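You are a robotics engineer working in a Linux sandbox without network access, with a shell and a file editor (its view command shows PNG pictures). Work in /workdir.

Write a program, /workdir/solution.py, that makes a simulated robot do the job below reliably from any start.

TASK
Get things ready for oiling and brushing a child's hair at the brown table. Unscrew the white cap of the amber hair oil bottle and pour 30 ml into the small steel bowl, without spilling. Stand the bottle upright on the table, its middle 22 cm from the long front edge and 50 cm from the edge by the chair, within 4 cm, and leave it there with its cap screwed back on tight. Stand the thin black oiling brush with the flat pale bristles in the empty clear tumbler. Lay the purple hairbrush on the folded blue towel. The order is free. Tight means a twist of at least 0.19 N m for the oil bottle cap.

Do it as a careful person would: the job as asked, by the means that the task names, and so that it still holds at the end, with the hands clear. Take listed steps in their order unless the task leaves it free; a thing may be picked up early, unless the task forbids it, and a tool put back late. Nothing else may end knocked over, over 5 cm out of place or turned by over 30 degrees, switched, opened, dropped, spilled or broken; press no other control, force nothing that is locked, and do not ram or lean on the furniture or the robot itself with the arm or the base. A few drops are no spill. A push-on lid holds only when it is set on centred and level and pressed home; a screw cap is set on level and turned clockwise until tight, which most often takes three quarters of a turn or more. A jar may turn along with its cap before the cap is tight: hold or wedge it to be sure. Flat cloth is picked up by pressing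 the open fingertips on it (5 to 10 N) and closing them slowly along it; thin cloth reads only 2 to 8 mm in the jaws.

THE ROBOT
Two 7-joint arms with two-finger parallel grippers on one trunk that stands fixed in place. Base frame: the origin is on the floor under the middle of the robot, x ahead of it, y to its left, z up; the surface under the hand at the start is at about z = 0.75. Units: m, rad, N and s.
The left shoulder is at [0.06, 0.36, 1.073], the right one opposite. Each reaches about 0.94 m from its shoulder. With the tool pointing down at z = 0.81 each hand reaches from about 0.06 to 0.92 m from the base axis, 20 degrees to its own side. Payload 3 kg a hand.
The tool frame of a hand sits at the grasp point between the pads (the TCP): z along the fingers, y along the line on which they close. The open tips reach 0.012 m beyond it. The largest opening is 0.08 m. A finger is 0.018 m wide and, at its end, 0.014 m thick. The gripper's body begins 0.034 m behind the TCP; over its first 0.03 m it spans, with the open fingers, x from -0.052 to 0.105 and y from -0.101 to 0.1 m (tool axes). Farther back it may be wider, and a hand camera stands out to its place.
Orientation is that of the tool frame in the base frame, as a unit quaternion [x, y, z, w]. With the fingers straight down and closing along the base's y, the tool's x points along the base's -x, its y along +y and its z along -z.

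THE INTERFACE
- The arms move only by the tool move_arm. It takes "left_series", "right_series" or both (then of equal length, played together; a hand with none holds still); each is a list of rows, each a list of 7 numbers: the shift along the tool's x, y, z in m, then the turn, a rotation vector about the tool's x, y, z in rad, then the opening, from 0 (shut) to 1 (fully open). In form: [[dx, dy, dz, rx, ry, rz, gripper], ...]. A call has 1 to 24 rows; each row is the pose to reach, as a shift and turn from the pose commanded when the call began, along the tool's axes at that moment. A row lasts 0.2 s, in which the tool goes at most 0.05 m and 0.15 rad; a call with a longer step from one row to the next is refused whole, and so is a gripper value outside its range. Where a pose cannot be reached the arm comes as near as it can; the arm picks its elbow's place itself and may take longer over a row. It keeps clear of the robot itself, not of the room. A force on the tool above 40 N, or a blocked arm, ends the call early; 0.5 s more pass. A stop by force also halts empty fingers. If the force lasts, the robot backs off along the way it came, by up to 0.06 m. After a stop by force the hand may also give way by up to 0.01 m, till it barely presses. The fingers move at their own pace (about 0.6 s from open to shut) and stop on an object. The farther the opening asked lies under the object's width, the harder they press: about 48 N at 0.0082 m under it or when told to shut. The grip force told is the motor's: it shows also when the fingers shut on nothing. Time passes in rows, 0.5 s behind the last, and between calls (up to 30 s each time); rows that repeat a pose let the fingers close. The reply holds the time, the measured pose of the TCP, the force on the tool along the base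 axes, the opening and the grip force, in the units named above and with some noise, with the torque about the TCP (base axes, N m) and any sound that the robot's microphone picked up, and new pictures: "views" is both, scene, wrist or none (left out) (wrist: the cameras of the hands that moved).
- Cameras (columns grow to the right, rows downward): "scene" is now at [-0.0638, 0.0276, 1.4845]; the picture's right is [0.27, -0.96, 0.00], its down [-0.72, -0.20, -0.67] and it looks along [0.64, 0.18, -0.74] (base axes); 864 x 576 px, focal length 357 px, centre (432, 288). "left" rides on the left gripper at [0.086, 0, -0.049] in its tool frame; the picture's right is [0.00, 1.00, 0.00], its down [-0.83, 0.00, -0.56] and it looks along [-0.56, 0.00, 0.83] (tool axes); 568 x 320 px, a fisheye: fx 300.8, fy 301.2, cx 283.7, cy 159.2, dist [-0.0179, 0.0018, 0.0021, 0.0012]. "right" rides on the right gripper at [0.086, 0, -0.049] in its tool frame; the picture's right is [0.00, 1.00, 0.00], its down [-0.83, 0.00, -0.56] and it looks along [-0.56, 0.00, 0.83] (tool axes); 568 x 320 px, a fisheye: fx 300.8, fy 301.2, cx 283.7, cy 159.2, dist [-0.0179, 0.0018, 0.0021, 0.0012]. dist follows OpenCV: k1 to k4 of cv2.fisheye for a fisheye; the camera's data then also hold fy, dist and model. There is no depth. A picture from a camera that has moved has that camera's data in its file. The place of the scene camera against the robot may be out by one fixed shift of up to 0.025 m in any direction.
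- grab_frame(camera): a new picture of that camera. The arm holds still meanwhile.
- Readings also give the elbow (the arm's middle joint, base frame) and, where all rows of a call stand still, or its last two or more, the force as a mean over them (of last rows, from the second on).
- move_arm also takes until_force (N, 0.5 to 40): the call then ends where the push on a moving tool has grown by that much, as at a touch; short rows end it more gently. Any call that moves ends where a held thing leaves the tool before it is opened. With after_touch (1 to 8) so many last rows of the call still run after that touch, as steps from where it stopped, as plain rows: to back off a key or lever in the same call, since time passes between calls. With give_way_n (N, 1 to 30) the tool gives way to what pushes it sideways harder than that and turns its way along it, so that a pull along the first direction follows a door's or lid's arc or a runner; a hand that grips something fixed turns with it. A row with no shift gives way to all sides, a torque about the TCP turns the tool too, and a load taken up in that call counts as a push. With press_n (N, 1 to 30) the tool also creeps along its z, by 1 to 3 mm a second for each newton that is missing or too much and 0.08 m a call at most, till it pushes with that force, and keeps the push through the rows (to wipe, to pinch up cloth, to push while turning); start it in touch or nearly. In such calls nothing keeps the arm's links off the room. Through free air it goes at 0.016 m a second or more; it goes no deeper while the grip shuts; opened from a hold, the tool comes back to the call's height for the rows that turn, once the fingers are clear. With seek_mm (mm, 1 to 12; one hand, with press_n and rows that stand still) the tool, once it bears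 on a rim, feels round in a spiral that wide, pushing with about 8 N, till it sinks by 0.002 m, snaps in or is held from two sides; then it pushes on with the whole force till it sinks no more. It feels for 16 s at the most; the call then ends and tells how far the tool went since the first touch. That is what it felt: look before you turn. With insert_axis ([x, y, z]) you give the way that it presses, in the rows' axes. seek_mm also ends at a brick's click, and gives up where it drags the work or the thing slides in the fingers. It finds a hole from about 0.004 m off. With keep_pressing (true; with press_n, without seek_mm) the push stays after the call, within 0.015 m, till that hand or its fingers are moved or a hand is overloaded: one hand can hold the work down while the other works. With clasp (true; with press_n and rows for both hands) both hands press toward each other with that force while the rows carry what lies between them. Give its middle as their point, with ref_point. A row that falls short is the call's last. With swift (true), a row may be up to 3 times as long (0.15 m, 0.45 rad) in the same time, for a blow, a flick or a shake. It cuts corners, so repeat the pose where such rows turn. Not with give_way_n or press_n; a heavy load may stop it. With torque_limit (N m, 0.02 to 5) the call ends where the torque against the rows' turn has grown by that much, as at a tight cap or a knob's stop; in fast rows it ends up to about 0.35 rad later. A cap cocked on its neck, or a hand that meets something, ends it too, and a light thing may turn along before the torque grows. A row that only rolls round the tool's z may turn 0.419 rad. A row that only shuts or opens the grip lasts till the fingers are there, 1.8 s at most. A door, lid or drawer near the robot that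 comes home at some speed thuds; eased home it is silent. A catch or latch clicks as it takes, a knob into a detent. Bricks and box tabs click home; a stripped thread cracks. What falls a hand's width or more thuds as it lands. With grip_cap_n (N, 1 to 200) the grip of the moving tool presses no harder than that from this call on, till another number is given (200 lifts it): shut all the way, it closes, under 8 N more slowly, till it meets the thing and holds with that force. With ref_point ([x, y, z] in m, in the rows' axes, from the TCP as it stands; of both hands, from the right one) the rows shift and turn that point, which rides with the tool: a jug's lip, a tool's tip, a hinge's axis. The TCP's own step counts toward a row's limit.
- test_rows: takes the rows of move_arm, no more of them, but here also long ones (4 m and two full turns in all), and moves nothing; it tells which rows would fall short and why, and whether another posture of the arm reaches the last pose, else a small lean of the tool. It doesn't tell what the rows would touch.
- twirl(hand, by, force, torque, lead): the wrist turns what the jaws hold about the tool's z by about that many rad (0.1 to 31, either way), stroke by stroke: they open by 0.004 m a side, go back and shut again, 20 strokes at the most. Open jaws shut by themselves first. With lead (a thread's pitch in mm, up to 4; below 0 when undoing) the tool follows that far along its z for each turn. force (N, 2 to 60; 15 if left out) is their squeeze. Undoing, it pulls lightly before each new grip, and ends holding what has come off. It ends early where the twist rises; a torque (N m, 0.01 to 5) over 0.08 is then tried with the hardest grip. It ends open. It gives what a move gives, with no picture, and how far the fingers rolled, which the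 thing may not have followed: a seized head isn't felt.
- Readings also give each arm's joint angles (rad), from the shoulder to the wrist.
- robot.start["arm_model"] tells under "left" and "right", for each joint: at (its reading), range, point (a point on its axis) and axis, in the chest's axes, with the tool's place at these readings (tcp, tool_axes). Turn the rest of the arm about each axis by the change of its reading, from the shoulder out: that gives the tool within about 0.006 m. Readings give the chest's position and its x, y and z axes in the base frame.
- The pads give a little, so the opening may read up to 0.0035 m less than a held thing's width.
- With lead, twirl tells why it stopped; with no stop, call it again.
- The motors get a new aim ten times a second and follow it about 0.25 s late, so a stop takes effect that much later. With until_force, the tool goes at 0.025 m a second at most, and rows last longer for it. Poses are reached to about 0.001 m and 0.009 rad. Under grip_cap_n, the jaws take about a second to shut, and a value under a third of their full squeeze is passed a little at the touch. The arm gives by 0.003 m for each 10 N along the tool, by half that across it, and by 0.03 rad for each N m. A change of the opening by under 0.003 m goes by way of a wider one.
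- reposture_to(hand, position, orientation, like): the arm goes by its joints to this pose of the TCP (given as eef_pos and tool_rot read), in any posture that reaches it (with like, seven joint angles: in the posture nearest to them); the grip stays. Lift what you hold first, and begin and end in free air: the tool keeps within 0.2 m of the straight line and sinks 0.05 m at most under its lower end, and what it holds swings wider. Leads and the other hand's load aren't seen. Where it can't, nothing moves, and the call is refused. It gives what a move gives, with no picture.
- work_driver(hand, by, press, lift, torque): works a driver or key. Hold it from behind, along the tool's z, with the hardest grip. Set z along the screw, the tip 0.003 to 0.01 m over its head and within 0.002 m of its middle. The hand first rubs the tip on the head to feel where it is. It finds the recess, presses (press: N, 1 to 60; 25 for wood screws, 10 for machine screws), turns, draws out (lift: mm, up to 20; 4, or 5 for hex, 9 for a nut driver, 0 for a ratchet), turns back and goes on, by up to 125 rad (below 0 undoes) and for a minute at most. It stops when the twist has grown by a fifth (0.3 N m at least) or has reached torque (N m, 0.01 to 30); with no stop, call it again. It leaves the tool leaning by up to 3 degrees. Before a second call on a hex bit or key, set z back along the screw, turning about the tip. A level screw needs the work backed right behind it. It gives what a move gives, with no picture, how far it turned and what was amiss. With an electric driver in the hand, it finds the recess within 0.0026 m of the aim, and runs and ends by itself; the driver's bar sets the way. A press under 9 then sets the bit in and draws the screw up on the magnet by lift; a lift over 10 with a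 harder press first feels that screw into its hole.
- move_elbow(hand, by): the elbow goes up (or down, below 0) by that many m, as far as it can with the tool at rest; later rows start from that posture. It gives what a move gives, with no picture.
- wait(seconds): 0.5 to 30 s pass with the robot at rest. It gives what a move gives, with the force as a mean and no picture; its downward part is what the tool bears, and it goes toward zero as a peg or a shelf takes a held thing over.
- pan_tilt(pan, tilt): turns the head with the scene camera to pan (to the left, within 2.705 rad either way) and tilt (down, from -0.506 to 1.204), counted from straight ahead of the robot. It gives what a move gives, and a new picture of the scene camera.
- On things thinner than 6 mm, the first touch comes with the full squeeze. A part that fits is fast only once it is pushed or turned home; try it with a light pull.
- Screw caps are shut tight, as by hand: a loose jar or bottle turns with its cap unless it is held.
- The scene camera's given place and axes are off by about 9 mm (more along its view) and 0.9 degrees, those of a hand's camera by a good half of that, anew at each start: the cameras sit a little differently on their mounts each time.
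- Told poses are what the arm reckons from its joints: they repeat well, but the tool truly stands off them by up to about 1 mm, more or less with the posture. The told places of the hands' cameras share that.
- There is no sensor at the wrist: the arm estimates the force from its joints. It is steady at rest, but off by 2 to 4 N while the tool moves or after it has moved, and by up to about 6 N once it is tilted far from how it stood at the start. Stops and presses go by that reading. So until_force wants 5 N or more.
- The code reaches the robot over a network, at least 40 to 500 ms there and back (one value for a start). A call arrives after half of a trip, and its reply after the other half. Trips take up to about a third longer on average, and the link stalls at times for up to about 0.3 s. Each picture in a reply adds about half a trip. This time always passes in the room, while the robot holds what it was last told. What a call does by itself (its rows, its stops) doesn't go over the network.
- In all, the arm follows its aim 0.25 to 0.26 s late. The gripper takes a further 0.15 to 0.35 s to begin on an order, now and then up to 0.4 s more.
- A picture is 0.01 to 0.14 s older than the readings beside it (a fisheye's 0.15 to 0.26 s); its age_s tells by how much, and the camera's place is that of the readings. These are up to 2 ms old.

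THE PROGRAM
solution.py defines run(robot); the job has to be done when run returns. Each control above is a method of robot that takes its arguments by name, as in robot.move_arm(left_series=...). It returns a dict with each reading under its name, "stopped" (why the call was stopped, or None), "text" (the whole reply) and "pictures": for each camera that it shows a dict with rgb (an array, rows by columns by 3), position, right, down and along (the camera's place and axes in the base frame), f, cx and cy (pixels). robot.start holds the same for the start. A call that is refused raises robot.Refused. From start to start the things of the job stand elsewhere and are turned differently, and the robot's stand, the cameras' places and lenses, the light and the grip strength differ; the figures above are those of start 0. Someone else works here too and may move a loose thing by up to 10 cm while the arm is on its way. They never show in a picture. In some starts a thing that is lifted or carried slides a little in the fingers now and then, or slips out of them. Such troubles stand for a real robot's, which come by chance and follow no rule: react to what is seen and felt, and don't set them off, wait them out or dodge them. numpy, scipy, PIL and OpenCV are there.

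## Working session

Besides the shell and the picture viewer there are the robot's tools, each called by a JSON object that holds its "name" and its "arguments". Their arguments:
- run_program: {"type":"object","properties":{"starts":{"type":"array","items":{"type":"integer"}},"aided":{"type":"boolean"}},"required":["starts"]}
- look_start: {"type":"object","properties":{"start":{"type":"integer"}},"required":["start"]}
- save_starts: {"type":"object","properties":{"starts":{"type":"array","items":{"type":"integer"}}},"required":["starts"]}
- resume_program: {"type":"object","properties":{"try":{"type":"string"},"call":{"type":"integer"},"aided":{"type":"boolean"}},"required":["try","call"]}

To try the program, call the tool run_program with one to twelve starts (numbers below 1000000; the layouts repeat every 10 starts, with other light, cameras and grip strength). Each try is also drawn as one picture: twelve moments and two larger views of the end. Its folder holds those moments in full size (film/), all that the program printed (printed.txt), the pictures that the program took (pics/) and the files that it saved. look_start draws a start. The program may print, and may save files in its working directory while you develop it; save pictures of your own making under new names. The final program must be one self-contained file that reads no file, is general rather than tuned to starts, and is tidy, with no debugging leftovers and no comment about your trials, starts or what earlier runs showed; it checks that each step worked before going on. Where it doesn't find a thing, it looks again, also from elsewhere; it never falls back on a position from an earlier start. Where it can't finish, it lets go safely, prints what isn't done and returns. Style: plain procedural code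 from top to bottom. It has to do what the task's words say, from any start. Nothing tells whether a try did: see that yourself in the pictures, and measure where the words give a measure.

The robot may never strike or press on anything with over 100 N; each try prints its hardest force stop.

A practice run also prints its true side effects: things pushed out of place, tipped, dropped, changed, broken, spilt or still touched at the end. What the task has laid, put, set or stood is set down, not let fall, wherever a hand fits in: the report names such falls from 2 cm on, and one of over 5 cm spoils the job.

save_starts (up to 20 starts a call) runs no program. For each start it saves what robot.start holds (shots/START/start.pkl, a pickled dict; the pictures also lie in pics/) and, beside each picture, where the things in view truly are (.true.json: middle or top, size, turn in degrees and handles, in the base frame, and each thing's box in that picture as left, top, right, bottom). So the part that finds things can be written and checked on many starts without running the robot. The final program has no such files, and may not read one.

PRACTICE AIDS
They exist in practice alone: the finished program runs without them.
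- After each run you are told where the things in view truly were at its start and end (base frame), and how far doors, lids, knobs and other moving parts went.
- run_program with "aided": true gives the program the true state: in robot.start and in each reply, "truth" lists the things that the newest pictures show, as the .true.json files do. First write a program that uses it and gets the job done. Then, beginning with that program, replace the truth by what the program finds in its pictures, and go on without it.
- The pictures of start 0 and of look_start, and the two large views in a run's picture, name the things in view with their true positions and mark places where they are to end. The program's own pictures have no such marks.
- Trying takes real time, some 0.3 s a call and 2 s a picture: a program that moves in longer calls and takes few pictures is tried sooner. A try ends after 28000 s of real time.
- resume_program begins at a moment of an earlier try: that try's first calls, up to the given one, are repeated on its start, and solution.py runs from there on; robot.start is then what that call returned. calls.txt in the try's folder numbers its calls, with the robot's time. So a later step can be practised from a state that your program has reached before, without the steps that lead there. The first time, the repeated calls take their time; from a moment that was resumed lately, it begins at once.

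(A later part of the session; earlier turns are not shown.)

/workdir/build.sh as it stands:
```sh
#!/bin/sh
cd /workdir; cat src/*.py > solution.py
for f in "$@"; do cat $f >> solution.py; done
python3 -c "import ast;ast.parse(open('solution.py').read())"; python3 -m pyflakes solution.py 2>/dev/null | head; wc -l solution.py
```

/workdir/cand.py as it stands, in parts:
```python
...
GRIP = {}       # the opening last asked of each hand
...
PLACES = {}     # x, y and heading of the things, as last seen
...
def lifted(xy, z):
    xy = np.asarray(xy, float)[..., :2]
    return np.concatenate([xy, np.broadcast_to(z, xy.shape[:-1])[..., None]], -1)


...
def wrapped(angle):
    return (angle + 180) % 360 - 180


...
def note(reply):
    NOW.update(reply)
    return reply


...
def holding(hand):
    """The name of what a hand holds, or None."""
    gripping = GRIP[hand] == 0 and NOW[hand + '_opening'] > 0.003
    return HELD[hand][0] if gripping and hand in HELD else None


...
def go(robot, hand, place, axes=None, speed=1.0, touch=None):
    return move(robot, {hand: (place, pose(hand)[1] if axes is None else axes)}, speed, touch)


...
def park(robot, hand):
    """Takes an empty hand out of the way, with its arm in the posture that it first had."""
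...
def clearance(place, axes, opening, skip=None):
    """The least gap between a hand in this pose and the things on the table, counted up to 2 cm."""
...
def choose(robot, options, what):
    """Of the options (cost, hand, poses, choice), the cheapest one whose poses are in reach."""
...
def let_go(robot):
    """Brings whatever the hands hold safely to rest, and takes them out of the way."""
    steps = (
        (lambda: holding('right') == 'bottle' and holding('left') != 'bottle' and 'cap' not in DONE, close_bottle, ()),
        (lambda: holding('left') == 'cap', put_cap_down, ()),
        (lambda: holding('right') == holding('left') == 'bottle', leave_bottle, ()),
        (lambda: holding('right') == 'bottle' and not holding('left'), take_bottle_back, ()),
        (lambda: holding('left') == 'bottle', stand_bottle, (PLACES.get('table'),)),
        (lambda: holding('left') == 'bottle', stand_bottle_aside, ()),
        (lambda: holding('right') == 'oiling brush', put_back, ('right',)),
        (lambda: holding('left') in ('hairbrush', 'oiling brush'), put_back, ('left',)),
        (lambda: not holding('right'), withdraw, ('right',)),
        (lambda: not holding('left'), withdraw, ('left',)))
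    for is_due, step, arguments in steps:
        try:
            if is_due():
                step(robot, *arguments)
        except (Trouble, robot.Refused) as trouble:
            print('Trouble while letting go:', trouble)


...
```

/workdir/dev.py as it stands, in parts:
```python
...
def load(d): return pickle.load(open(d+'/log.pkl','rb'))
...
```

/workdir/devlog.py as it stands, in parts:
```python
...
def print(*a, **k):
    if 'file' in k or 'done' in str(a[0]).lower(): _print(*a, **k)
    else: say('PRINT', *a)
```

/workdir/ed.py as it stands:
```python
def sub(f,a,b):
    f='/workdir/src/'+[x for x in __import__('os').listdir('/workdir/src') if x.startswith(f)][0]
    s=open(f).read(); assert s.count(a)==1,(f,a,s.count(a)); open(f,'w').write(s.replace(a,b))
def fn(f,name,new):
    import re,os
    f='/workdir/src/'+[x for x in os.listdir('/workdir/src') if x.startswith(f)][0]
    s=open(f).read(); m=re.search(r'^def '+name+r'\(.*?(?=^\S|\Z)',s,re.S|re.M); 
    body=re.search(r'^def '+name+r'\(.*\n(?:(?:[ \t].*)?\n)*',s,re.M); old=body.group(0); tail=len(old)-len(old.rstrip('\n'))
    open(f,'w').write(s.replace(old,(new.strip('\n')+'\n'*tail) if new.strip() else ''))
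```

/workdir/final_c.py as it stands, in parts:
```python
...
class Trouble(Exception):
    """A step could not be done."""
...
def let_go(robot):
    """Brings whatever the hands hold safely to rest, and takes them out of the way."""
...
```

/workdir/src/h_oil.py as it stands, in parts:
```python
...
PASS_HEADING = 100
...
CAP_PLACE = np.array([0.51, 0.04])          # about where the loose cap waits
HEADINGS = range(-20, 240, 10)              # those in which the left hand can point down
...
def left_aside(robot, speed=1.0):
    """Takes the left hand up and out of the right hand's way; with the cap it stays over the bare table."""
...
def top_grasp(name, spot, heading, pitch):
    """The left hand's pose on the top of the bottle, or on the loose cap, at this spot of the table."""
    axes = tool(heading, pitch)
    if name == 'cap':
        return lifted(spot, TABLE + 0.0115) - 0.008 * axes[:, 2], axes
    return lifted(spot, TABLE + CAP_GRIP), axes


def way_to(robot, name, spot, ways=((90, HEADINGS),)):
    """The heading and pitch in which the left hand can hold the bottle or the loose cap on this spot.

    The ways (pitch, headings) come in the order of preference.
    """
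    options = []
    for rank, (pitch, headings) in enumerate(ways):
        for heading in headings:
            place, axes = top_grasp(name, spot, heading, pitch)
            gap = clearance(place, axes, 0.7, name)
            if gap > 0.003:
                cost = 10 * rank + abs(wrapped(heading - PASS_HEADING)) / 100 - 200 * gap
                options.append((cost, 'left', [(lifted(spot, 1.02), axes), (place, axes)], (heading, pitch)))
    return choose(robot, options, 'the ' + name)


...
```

```bash
cd /workdir; head -12 runs/043_start88/printed.txt | cut -c1-200; cut -c1-60 runs/043_start88/calls.txt | sed -n '130,146p;186,262p' | tr '\n' ';'; echo; python3 - <<'E'
import json,glob,numpy as np
for f in sorted(glob.glob('/workdir/runs/043_start88/pics/*_left.json'))[22:]:
    j=json.load(open(f)); print(f[-13:-10],np.round(j['position'],3).tolist(),np.round(j['along'],2).tolist(),end=' | ')
E
```

```text
Trouble: the cap has slipped out of the left hand
Trouble: the left hand did not get to its goal
Trouble: the left hand did not get to its goal
Trouble: the left hand did not get to its goal
Trouble: the left hand did not get to its goal
Trouble: the bottle is still open
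Trouble: the left hand did not get to its goal
Trouble: the left hand did not get to its goal
Trouble: the left hand did not get to its goal
Trouble: the left hand did not get to its goal
Trouble: the left hand did not get to its goal
Trouble while letting go: the bottle is still open
130 278.9 s move_arm;131 280.3 s move_arm;132 280.4 s test_rows;133 282.1 s move_arm;134 283.4 s move_arm;135 283.5 s test_rows;136 287.8 s move_arm;137 287.9 s test_rows;138 291.3 s move_arm;139 292.9 s move_arm;140 295.4 s move_arm;141 295.6 s test_rows;142 296.8 s move_arm;143 297.6 s move_arm;144 297.9 s test_rows;145 300.0 s wait;146 300.1 s grab_frame;186 323.3 s move_arm;187 323.4 s grab_frame;188 324.4 s move_arm;189 324.5 s grab_frame;190 325.4 s move_arm;191 325.6 s grab_frame;192 326.5 s move_arm;193 326.6 s grab_frame;194 327.6 s move_arm;195 327.7 s grab_frame;196 328.6 s move_arm;197 328.8 s grab_frame;198 329.8 s move_arm;199 329.9 s grab_frame;200 330.8 s move_arm;201 330.9 s grab_frame;202 331.9 s move_arm;203 332.2 s grab_frame;204 333.1 s move_arm;205 333.2 s grab_frame;206 334.1 s move_arm;207 334.3 s grab_frame;208 336.0 s move_arm;209 338.1 s wait;210 338.3 s grab_frame;211 341.4 s move_arm;212 342.2 s move_arm;213 342.4 s grab_frame;214 343.3 s move_arm;215 343.5 s grab_frame;216 345.0 s move_arm;217 345.2 s grab_frame;218 346.1 s move_arm;219 346.2 s grab_frame;220 348.1 s move_arm;221 350.2 s wait;222 350.4 s grab_frame;223 350.6 s test_rows;224 352.0 s move_arm;225 355.7 s move_arm;226 360.1 s move_arm;227 362.6 s move_arm;228 362.7 s test_rows;229 364.1 s move_arm;230 365.6 s move_arm;231 366.4 s move_arm;232 369.9 s move_arm;233 370.8 s move_arm;234 373.9 s move_arm;235 374.8 s move_arm;236 376.8 s move_arm;237 377.8 s move_arm;238 379.4 s move_arm;239 381.2 s move_arm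;240 382.9 s move_arm;241 384.1 s move_arm;242 386.3 s move_arm;243 386.5 s test_rows;244 387.5 s move_arm;245 388.6 s move_arm;246 390.4 s move_arm;247 391.3 s move_arm;248 394.3 s move_arm;249 395.1 s move_arm;250 397.6 s move_arm;251 398.5 s move_arm;252 401.2 s move_arm;253 402.0 s move_arm;254 404.6 s move_arm;255 405.4 s move_arm;256 408.6 s move_arm;257 409.4 s move_arm;258 409.7 s test_rows;259 413.7 s move_arm;260 415.4 s reposture_to;261 436.9 s move_arm;262 437.1 s test_rows;
167 [0.29, -0.1, 1.046] [0.18, -0.65, -0.74] | 172 [0.288, -0.095, 0.965] [0.21, -0.77, -0.61] | 175 [0.288, -0.095, 0.965] [0.21, -0.77, -0.61] | 178 [0.288, -0.095, 0.965] [0.21, -0.77, -0.61] | 180 [0.288, -0.095, 0.965] [0.21, -0.77, -0.61] | 182 [0.288, -0.095, 0.965] [0.21, -0.77, -0.61] | 184 [0.288, -0.095, 0.965] [0.21, -0.77, -0.61] | 186 [0.288, -0.095, 0.965] [0.21, -0.77, -0.61] | 188 [0.288, -0.095, 0.965] [0.21, -0.77, -0.61] | 190 [0.288, -0.095, 0.965] [0.21, -0.77, -0.61] | 192 [0.288, -0.095, 0.965] [0.21, -0.77, -0.61] | 195 [0.288, -0.095, 0.965] [0.21, -0.77, -0.61] | 197 [0.288, -0.095, 0.965] [0.21, -0.77, -0.61] | 199 [0.288, -0.095, 0.965] [0.21, -0.77, -0.61] | 201 [0.288, -0.095, 0.965] [0.21, -0.77, -0.61] | 203 [0.288, -0.095, 0.965] [0.21, -0.77, -0.61] | 205 [0.288, -0.095, 0.965] [0.21, -0.77, -0.61] | 207 [0.288, -0.095, 0.965] [0.21, -0.77, -0.61] | 209 [0.288, -0.095, 0.965] [0.21, -0.77, -0.61] | 211 [0.288, -0.095, 0.965] [0.21, -0.77, -0.61] | 213 [0.288, -0.095, 0.965] [0.21, -0.77, -0.61] | 215 [0.288, -0.095, 0.965] [0.21, -0.77, -0.61] | 217 [0.288, -0.095, 0.965] [0.21, -0.77, -0.61] | 219 [0.288, -0.095, 0.965] [0.21, -0.77, -0.61] | 221 [0.288, -0.095, 0.965] [0.21, -0.77, -0.61] | 223 [0.288, -0.095, 0.965] [0.21, -0.77, -0.61] | 225 [0.288,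 -0.095, 0.965] [0.21, -0.77, -0.61] | 228 [0.288, -0.095, 0.965] [0.21, -0.77, -0.61] | 230 [0.288, -0.095, 0.965] [0.21, -0.77, -0.61] | 232 [0.288, -0.095, 0.965] [0.21, -0.77, -0.61] | 234 [0.288, -0.095, 0.965] [0.21, -0.77, -0.61] | 236 [0.288, -0.095, 0.965] [0.21, -0.77, -0.61] | 238 [0.288, -0.095, 0.965] [0.21, -0.77, -0.61] | 241 [0.288, -0.095, 0.965] [0.21, -0.77, -0.61] | 244 [0.288, -0.095, 0.965] [0.21, -0.77, -0.61] | 246 [0.288, -0.095, 0.965] [0.21, -0.77, -0.61] | 248 [0.288, -0.095, 0.965] [0.21, -0.77, -0.61] | 251 [0.288, -0.095, 0.965] [0.21, -0.77, -0.61] | 254 [0.288, -0.095, 0.965] [0.21, -0.77, -0.61] | 264 [0.496, 0.126, 0.908] [0.1, -0.55, -0.83] | 266 [0.427, 0.026, 0.866] [0.55, 0.1, -0.83] | 268 [0.494, 0.126, 0.866] [0.1, -0.55, -0.83] | 283 [0.304, 0.285, 1.123] [0.41, 0.0, -0.91] | 285 [0.42, 0.348, 1.072] [0.45, -0.54, -0.72] | 287 [0.58, 0.388, 1.144] [-0.0, -0.11, -0.99] | 289 [0.711, 0.254, 1.164] [-0.1, -0.04, -0.99] | 292 [0.669, 0.198, 1.156] [0.04, -0.24, -0.97] | 301 [0.524, -0.024, 0.908] [0.11, -0.55, -0.83] | 303 [0.453, -0.121, 0.866] [0.55, 0.09, -0.83] | 305 [0.522, -0.022, 0.867] [0.1, -0.55, -0.83] | 309 [0.488, 0.245, 1.138] [0.09, -0.56, -0.82] | 321 [0.523, -0.023, 0.908] [0.1, -0.56, -0.83] | 323 [0.454, -0.121, 0.866] [0.55, 0.1, -0.83] | 325 [0.523, -0.021, 0.866] [0.1, -0.56, -0.83] | 329 [0.487, 0.246, 1.139] [0.1, -0.55, -0.83] | 342 [0.525, -0.025, 0.908] [0.1, -0.56, -0.82] | 344 [0.454, -0.12, 0.866] [0.55, 0.09, -0.83] | 346 [0.523, -0.022, 0.866] [0.11, -0.55, -0.83] | 351 [0.488, 0.245, 1.14] [0.1, -0.55, -0.83] | 362 [0.524, -0.023, 0.908] [0.1, -0.56, -0.83] | 364 [0.453, -0.122, 0.866] [0.55, 0.1, -0.83] | 366 [0.523, -0.022, 0.865] [0.1, -0.55, -0.83] | 371 [0.485, 0.245, 1.138] [0.1, -0.56, -0.82] |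 382 [0.525, -0.025, 0.908] [0.1, -0.55, -0.83] | 384 [0.455, -0.121, 0.866] [0.55, 0.1, -0.83] | 386 [0.524, -0.022, 0.866] [0.1, -0.55, -0.83] | 390 [0.485, 0.244, 1.14] [0.1, -0.55, -0.83] | 402 [0.405, -0.034, 1.138] [0.55, 0.09, -0.83] | 404 [0.475, 0.066, 1.139] [0.11, -0.55, -0.83] | 425 [0.505, 0.097, 1.039] [0.1, -0.55, -0.83] | 440 [0.305, 0.285, 1.122] [0.42, 0.0, -0.91] | 442 [0.42, 0.346, 1.073] [0.45, -0.53, -0.72] | 444 [0.582, 0.389, 1.143] [0.0, -0.12, -0.99] | 446 [0.71, 0.254, 1.163] [-0.1, -0.04, -0.99] | 448 [0.67, 0.198, 1.155] [0.04, -0.24, -0.97] | 458 [0.507, 0.097, 1.069] [0.09, -0.56, -0.83] | 460 [0.506, 0.099, 0.994] [0.09, -0.56, -0.83] | 462 [0.434, 0.008, 0.974] [0.56, 0.1, -0.82] | 464 [0.505, 0.107, 0.974] [0.1, -0.55, -0.83] | 486 [0.523, -0.025, 0.908] [0.1, -0.56, -0.82] | 488 [0.455, -0.121, 0.867] [0.55, 0.1, -0.83] | 490 [0.523, -0.022, 0.865] [0.1, -0.55, -0.83] | 494 [0.486, 0.245, 1.139] [0.1, -0.55, -0.83] | 505 [0.524, -0.025, 0.908] [0.09, -0.56, -0.82] | 507 [0.454, -0.124, 0.866] [0.55, 0.1, -0.83] | 509 [0.524, -0.025, 0.866] [0.1, -0.55, -0.83] | 513 [0.486, 0.245, 1.138] [0.1, -0.55, -0.83] | 523 [0.524, -0.024, 0.908] [0.1, -0.56, -0.83] | 525 [0.454, -0.121, 0.866] [0.55, 0.1, -0.83] | 527 [0.522, -0.022, 0.866] [0.1, -0.55, -0.83] | 532 [0.486, 0.246, 1.138] [0.1, -0.56, -0.83] | 553 [0.523, -0.026, 0.907] [0.1, -0.56, -0.83] | 555 [0.454, -0.123, 0.866] [0.55, 0.1, -0.83] | 557 [0.524, -0.024, 0.866] [0.1, -0.55, -0.83] | 562 [0.485, 0.245, 1.139] [0.1, -0.55, -0.83] | 572 [0.524, -0.026, 0.907] [0.1, -0.56, -0.83] | 574 [0.454, -0.124, 0.865] [0.56, 0.09, -0.83] | 576 [0.525, -0.024, 0.866] [0.1, -0.56, -0.83] | 580 [0.485, 0.245, 1.138] [0.1, -0.56, -0.83] | 592 [0.524, -0.024, 0.908] [0.1, -0.56, -0.83] | 594 [0.454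, -0.125, 0.865] [0.56, 0.1, -0.82] | 596 [0.524, -0.025, 0.867] [0.1, -0.55, -0.83] | 600 [0.485, 0.245, 1.138] [0.1, -0.56, -0.83] | 611 [0.407, -0.034, 1.138] [0.55, 0.1, -0.83] | 613 [0.476, 0.066, 1.138] [0.1, -0.56, -0.82] | 635 [0.506, 0.098, 1.038] [0.09, -0.56, -0.82] | 649 [0.365, 0.251, 1.122] [0.41, -0.0, -0.91] | 651 [0.481, 0.312, 1.073] [0.45, -0.53, -0.72] | 654 [0.64, 0.355, 1.143] [-0.0, -0.12, -0.99] | 656 [0.77, 0.219, 1.164] [-0.1, -0.04, -0.99] | 658 [0.73, 0.164, 1.154] [0.04, -0.25, -0.97] | 667 [0.506, 0.098, 1.069] [0.1, -0.56, -0.82] | 669 [0.505, 0.1, 0.994] [0.1, -0.56, -0.82] | 671 [0.435, 0.008, 0.973] [0.55, 0.09, -0.83] | 673 [0.505, 0.107, 0.974] [0.1, -0.55, -0.83] | 695 [0.524, -0.024, 0.908] [0.1, -0.56, -0.82] | 697 [0.454, -0.123, 0.865] [0.55, 0.1, -0.83] | 699 [0.524, -0.022, 0.866] [0.1, -0.55, -0.83] | 703 [0.485, 0.245, 1.139] [0.1, -0.56, -0.83] | 727 [0.524, -0.025, 0.908] [0.1, -0.55, -0.83] | 729 [0.455, -0.124, 0.866] [0.55, 0.1, -0.83] | 731 [0.524, -0.026, 0.866] [0.1, -0.55, -0.83] | 735 [0.486, 0.245, 1.138] [0.1, -0.55, -0.83] | 745 [0.523, -0.024, 0.907] [0.1, -0.56, -0.82] | 747 [0.453, -0.122, 0.866] [0.55, 0.1, -0.83] | 749 [0.523, -0.022, 0.865] [0.1, -0.56, -0.83] | 753 [0.486, 0.245, 1.139] [0.09, -0.55, -0.83] | 771 [0.525, -0.024, 0.908] [0.1, -0.56, -0.83] | 773 [0.454, -0.124, 0.866] [0.56, 0.1, -0.83] | 775 [0.523, -0.025, 0.866] [0.1, -0.55, -0.83] | 779 [0.487, 0.246, 1.137] [0.09, -0.56, -0.82] | 790 [0.523, -0.024, 0.909] [0.1, -0.56, -0.83] | 792 [0.454, -0.124, 0.866] [0.55, 0.1, -0.83] | 794 [0.524, -0.025, 0.866] [0.1, -0.55, -0.83] | 799 [0.487, 0.246, 1.138] [0.1, -0.56, -0.83] | 810 [0.524, -0.025, 0.909] [0.09, -0.56, -0.82] | 812 [0.454, -0.124, 0.866] [0.55, 0.1, -0.83] | 814 [0.524, -0.025,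 0.866] [0.1, -0.55, -0.83] | 818 [0.487, 0.245, 1.138] [0.09, -0.55, -0.83] | 833 [0.525, -0.024, 0.909] [0.09, -0.56, -0.82] | 835 [0.454, -0.124, 0.865] [0.56, 0.09, -0.83] | 837 [0.524, -0.025, 0.866] [0.1, -0.55, -0.83] | 841 [0.486, 0.245, 1.138] [0.1, -0.56, -0.82] | 853 [0.524, -0.025, 0.908] [0.1, -0.56, -0.83] | 855 [0.454, -0.123, 0.866] [0.55, 0.1, -0.83] | 857 [0.524, -0.024, 0.866] [0.1, -0.56, -0.83] | 861 [0.486, 0.246, 1.138] [0.1, -0.56, -0.83] | 872 [0.524, -0.023, 0.908] [0.1, -0.56, -0.82] | 874 [0.454, -0.121, 0.866] [0.55, 0.1, -0.83] | 876 [0.523, -0.022, 0.866] [0.1, -0.55, -0.83] | 880 [0.487, 0.245, 1.138] [0.09, -0.56, -0.83] | 895 [0.524, -0.024, 0.909] [0.1, -0.55, -0.83] | 897 [0.453, -0.12, 0.865] [0.55, 0.09, -0.83] | 899 [0.523, -0.021, 0.866] [0.1, -0.55, -0.83] | 903 [0.486, 0.245, 1.139] [0.1, -0.55, -0.83] | 921 [0.524, -0.025, 0.908] [0.1, -0.56, -0.83] | 923 [0.454, -0.124, 0.866] [0.55, 0.1, -0.83] | 925 [0.524, -0.025, 0.866] [0.1, -0.55, -0.83] | 929 [0.486, 0.245, 1.138] [0.09, -0.56, -0.83] | 
```

View /workdir/runs/043_start88/film.png

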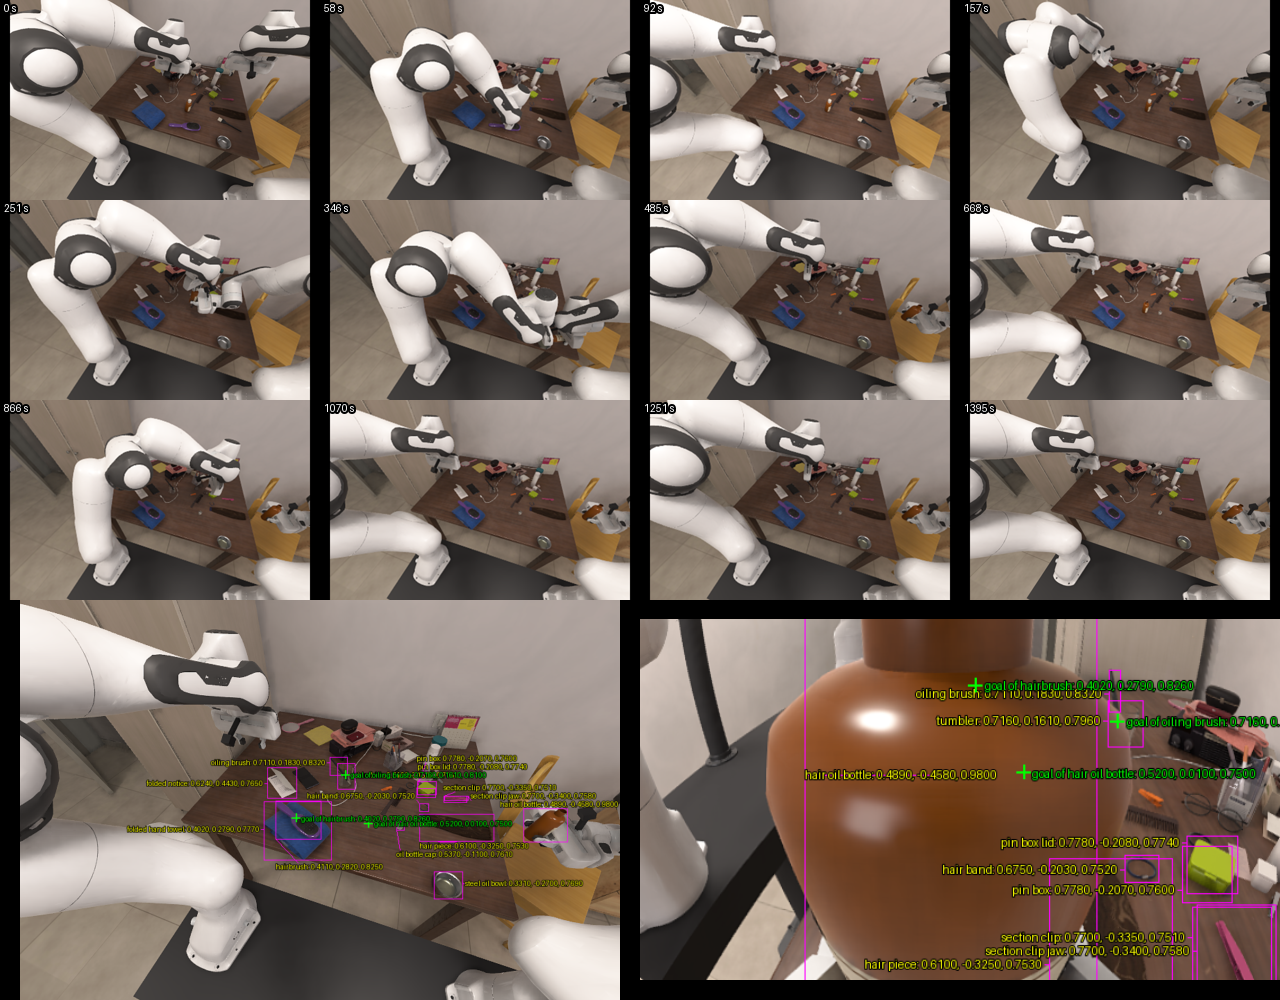

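```bash
cd /workdir && cut -c1-60 runs/043_start88/calls.txt | sed -n '268,292p' | tr '\n' ';'; rm -rf src_043; cp -r src src_043; python3 - <<'E'
from ed import *
sub('h',"""                options.append((cost, 'left', [(lifted(spot, 1.02), axes), (place, axes)], (heading, pitch)))
""","""                back = place - 0.09 * axes[:, 2]
                poses = [(lifted(back, 1.02), axes), (back, axes), (place, axes)]
                options.append((cost, 'left', poses, (heading, pitch)))
""")
sub('i',"""        (lambda: holding('right') == 'bottle' and not holding('left'), take_bottle_back, ()),
""","""        (lambda: holding('right') == 'bottle' and not holding('left'), take_bottle_back, ()),
        (lambda: holding('right') == 'bottle' and not holding('left'), withdraw, ('left',)),
        (lambda: holding('right') == 'bottle' and not holding('left'), take_bottle_back, ()),
""")
E
cat > x13.py <<'E'


def old_way_to(robot, name, spot, ways=((90, HEADINGS),)):
    options = []
    for rank, (pitch, headings) in enumerate(ways):
        for heading in headings:
            place, axes = top_grasp(name, spot, heading, pitch)
            gap = clearance(place, axes, 0.7, name)
            if gap > 0.003:
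                cost = 10 * rank + abs(wrapped(heading - PASS_HEADING)) / 100 - 200 * gap
                options.append((cost, 'left', [(lifted(spot, 1.02), axes), (place, axes)], (heading, pitch)))
    return choose(robot, options, 'the ' + name)


def run(robot):
    note(robot.start); GRIP.update(left=0.7, right=1.0)
    PLACES.update(bowl=np.array([.331, -.27, 0]), towel=np.array([.402, .279, 66]), tumbler=np.array([.716, .161, 0]))
    park(robot, 'right'); go(robot, 'right', np.array([0.45, -0.55, 1.1]))
    park(robot, 'left'); left_aside(robot)
    for name, spot in (('bottle', (0.537, -0.007)), ('bottle', (0.58, 0.13)), ('cap', (0.51, 0.035)), ('cap', (0.59, 0.0))):
        print(name, spot, old_way_to(robot, name, np.array(spot)), way_to(robot, name, np.array(spot)))
    spot = np.array([0.537, -0.11, 0]); tried = 0
    for toppling in (HEADINGS, (40, 220), (70, 250), (100, 280), (130, 310), (160, 340)):
        ways = (50, toppling), (90, toppling), (90, HEADINGS), (70, HEADINGS), (50, HEADINGS)
        old, new = old_way_to(robot, 'cap', spot, ways), way_to(robot, 'cap', spot, ways)
        print(toppling, 'old', old, 'new', new)
        if old != new and tried < 1:
            tried += 1
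            for label, way in (('new', new), ('old', old)):
                place, axes = top_grasp('cap', spot, *way)
                try:
                    go(robot, 'left', lifted(place - 0.09 * axes[:, 2], 1.02), axes); print('  ', label, 'got there')
                except Trouble as t:
                    print('  ', label, t)
                park(robot, 'left'); left_aside(robot)
    for pitch in (114, 50):
        print('landing', pitch, old_way_to(robot, 'cap', CAP_PLACE, ((pitch, HEADINGS),)), way_to(robot, 'cap', CAP_PLACE, ((pitch, HEADINGS),)))
E
./build.sh x13.py
```

```text
268 450.0 s move_arm;269 450.8 s move_arm;270 451.6 s test_rows;271 453.4 s move_arm;272 455.4 s move_arm;273 456.3 s move_arm;274 456.6 s test_rows;275 456.7 s test_rows;276 459.6 s move_arm;277 460.5 s move_arm;278 461.4 s move_arm;279 464.7 s move_arm;280 465.6 s move_arm;281 465.8 s test_rows;282 467.8 s move_arm;283 469.4 s move_arm;284 470.2 s move_arm;285 473.6 s move_arm;286 474.5 s move_arm;287 477.6 s move_arm;288 478.4 s move_arm;289 479.2 s test_rows;290 481.0 s move_arm;291 483.1 s move_arm;292 483.9 s move_arm;1773 solution.py
```

{"name": "resume_program", "arguments": {"try": "043_start88", "call": 1, "aided": false}}

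```text
start 88: the program ran to its end; ended at 43 s after 56 calls; force stops 0; side effects: none; picture: runs/044_start88/film.png
truly, at the start (base frame, m): hair oil bottle middle [0.537, -0.007, 0.811], turned -4.0 degrees; steel oil bowl middle [0.331, -0.27, 0.769], turned 73.0 degrees; table front strip top [0.428, 0.14, 0.75], turned -90.0 degrees; oiling brush middle [0.498, -0.328, 0.754], turned 67.0 degrees; tumbler middle [0.716, 0.161, 0.796], turned 5.0 degrees; hairbrush middle [0.384, -0.011, 0.77], turned -77.0 degrees; folded hand towel middle [0.402, 0.279, 0.777], turned 66.0 degrees; oil bottle cap middle [0.537, -0.007, 0.869], turned -4.0 degrees; charging plug middle [0.624, 0.245, 0.753], turned 141.0 degrees; hair piece middle [0.61, -0.325, 0.753], its own corners [[0.591, -0.185, 0.753], [0.571, -0.425, 0.753], [0.643, -0.465, 0.753], [0.629, -0.185, 0.753]], 100% lying open; hair band middle [0.675, -0.203, 0.752]; pin box lid middle [0.778, -0.208, 0.774], turned to -0.0 degrees (shut 0.0, open 115.0); dressing comb middle [0.67, -0.078, 0.752], turned -20.0 degrees; talc bottle cap middle [0.922, -0.203, 0.889], turned -36.0 degrees; pin box middle [0.778, -0.207, 0.76], turned -34.0 degrees; phone middle [0.696, 0.352, 0.754], turned 141.0 degrees
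truly, at the end (base frame, m): hair oil bottle middle [0.537, -0.007, 0.811], turned -4.0 degrees; steel oil bowl middle [0.331, -0.27, 0.769], turned 73.0 degrees; table front strip top [0.428, 0.14, 0.75], turned -90.0 degrees; oiling brush middle [0.498, -0.328, 0.754], turned 67.0 degrees; tumbler middle [0.716, 0.161, 0.796], turned 5.0 degrees; hairbrush middle [0.384, -0.011, 0.77], turned -77.0 degrees; folded hand towel middle [0.402, 0.279, 0.777], turned 66.0 degrees; oil bottle cap middle [0.537, -0.007, 0.869], turned -4.0 degrees; charging plug middle [0.624, 0.245, 0.753], turned 141.0 degrees; phone middle [0.696, 0.352, 0.754], turned 141.0 degrees; hair piece middle [0.61, -0.325, 0.753], its own corners [[0.591, -0.185, 0.753], [0.571, -0.425, 0.753], [0.643, -0.465, 0.753], [0.629, -0.185, 0.753]], 100% lying open; charging cable middle [0.801, 0.127, 0.762]; folded notice middle [0.624, 0.443, 0.765], its own corners [[0.54, 0.408, 0.75], [0.56, 0.392, 0.807], [0.661, 0.516, 0.807], [0.641, 0.532, 0.75]], 53% lying open
truly, parts that move: pin box lid turns from 0 (shut) to 115 (open) degrees: -0 at the start, -0 to -0 on the way, -0 at the end; orange hair clip jaw turns from 0 (shut) to 26 (open) degrees: -0 at the start, -0 to -0 on the way, -0 at the end
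bottle (0.537, -0.007) (100, 90) (100, 90)
bottle (0.58, 0.13) (100, 90) (100, 90)
cap (0.51, 0.035) (90, 90) (90, 90)
cap (0.59, 0.0) (100, 90) (100, 90)
range(-20, 240, 10) old (90, 50) new (70, 50)
   new got there
   old the left hand did not get to its goal
(40, 220) old (40, 50) new (40, 50)
(70, 250) old (70, 50) new (70, 50)
(100, 280) old (280, 50) new (280, 50)
(130, 310) old (130, 90) new (130, 90)
(160, 340) old (160, 90) new (160, 90)
landing 114 (80, 114) (80, 114)
landing 50 (100, 50) (100, 50)
```

```bash
cd /workdir && cp final_c.py solution.py
```

```text
(no output)
```

```bash
cd /workdir && ./build.sh && cp solution.py final_d.py && diff final_c.py solution.py; awk 'length>120' solution.py; grep -nE 'devlog|experiment|truth|open\(|pickle|old_way' solution.py; python3 - <<'E'
import solution as S, glob, json, cv2, numpy as np
class R:
    class Refused(Exception): pass
held={'right':'bottle','left':None}; log=[]
S.holding=lambda h:held[h]
def bad(*a): log.append('close'); raise S.Trouble('x')
def back(r):
    log.append('back')
    if log.count('back')==1: raise S.Trouble('y')
    held.update(right=None,left='bottle')
def stand(r,p): log.append('stand'); held['left']=None
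S.close_bottle,S.take_bottle_back,S.stand_bottle,S.withdraw=bad,back,stand,lambda r,h:log.append('withdraw '+h)
S.let_go(R); print(log)
tiles=[]
for s in range(80,90):
    d=f'runs/043_start{s}'; fs=sorted(glob.glob(d+'/pics/*_left.json'))
    pour=[f for f in fs if abs(json.load(open(f))['along'][2]+0.6)<0.045 and json.load(open(f))['position'][2]<1.02]
    a=cv2.imread(pour[-1].replace('.json','.png'))[70:310,164:404] if pour else np.zeros((240,240,3),np.uint8)
    b=cv2.resize(cv2.imread(d+'/film.png')[640:900,130:570],(406,240))
    t=np.hstack([a,b]); cv2.putText(t,str(s),(5,20),0,0.7,(0,255,255),2); tiles.append(t)
cv2.imwrite('v/a.png',np.vstack([np.hstack(tiles[i:i+2]) for i in range(0,10,2)]))
E
```

```text
1736 solution.py
1216c1216,1218
<                 options.append((cost, 'left', [(lifted(spot, 1.02), axes), (place, axes)], (heading, pitch)))
---
>                 back = place - 0.09 * axes[:, 2]
>                 poses = [(lifted(back, 1.02), axes), (back, axes), (place, axes)]
>                 options.append((cost, 'left', poses, (heading, pitch)))
1683a1686,1687
>         (lambda: holding('right') == 'bottle' and not holding('left'), take_bottle_back, ()),
>         (lambda: holding('right') == 'bottle' and not holding('left'), withdraw, ('left',)),
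Trouble while letting go: x
Trouble while letting go: y
['close', 'back', 'withdraw left', 'back', 'stand', 'withdraw right', 'withdraw left']
```

View /workdir/v/a.png

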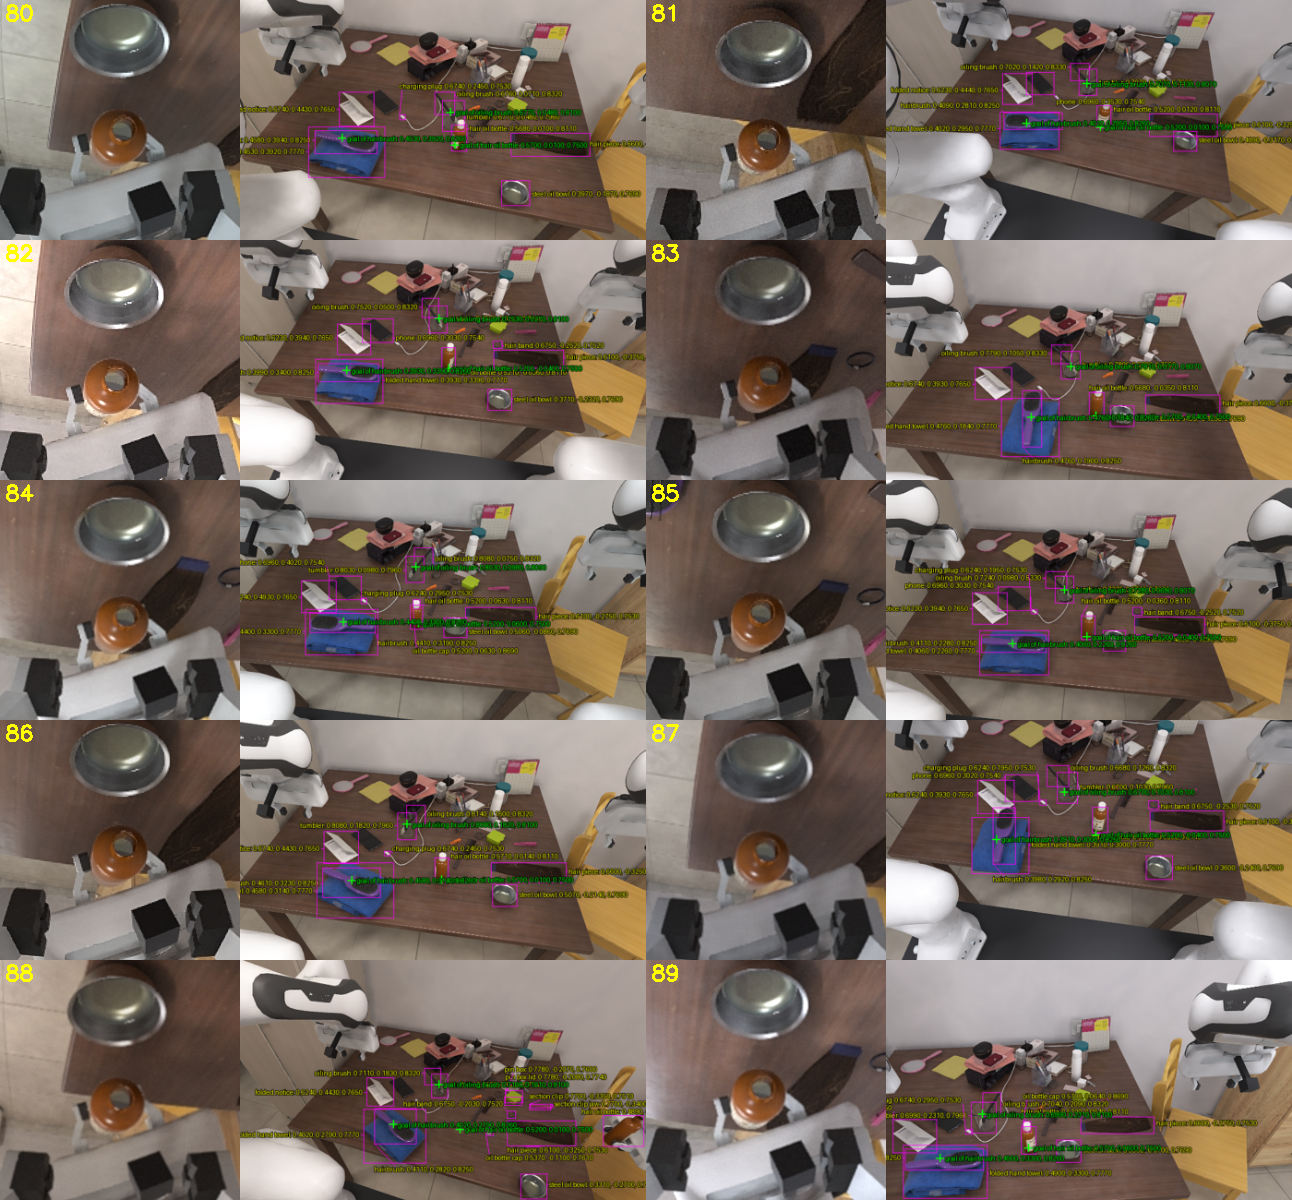

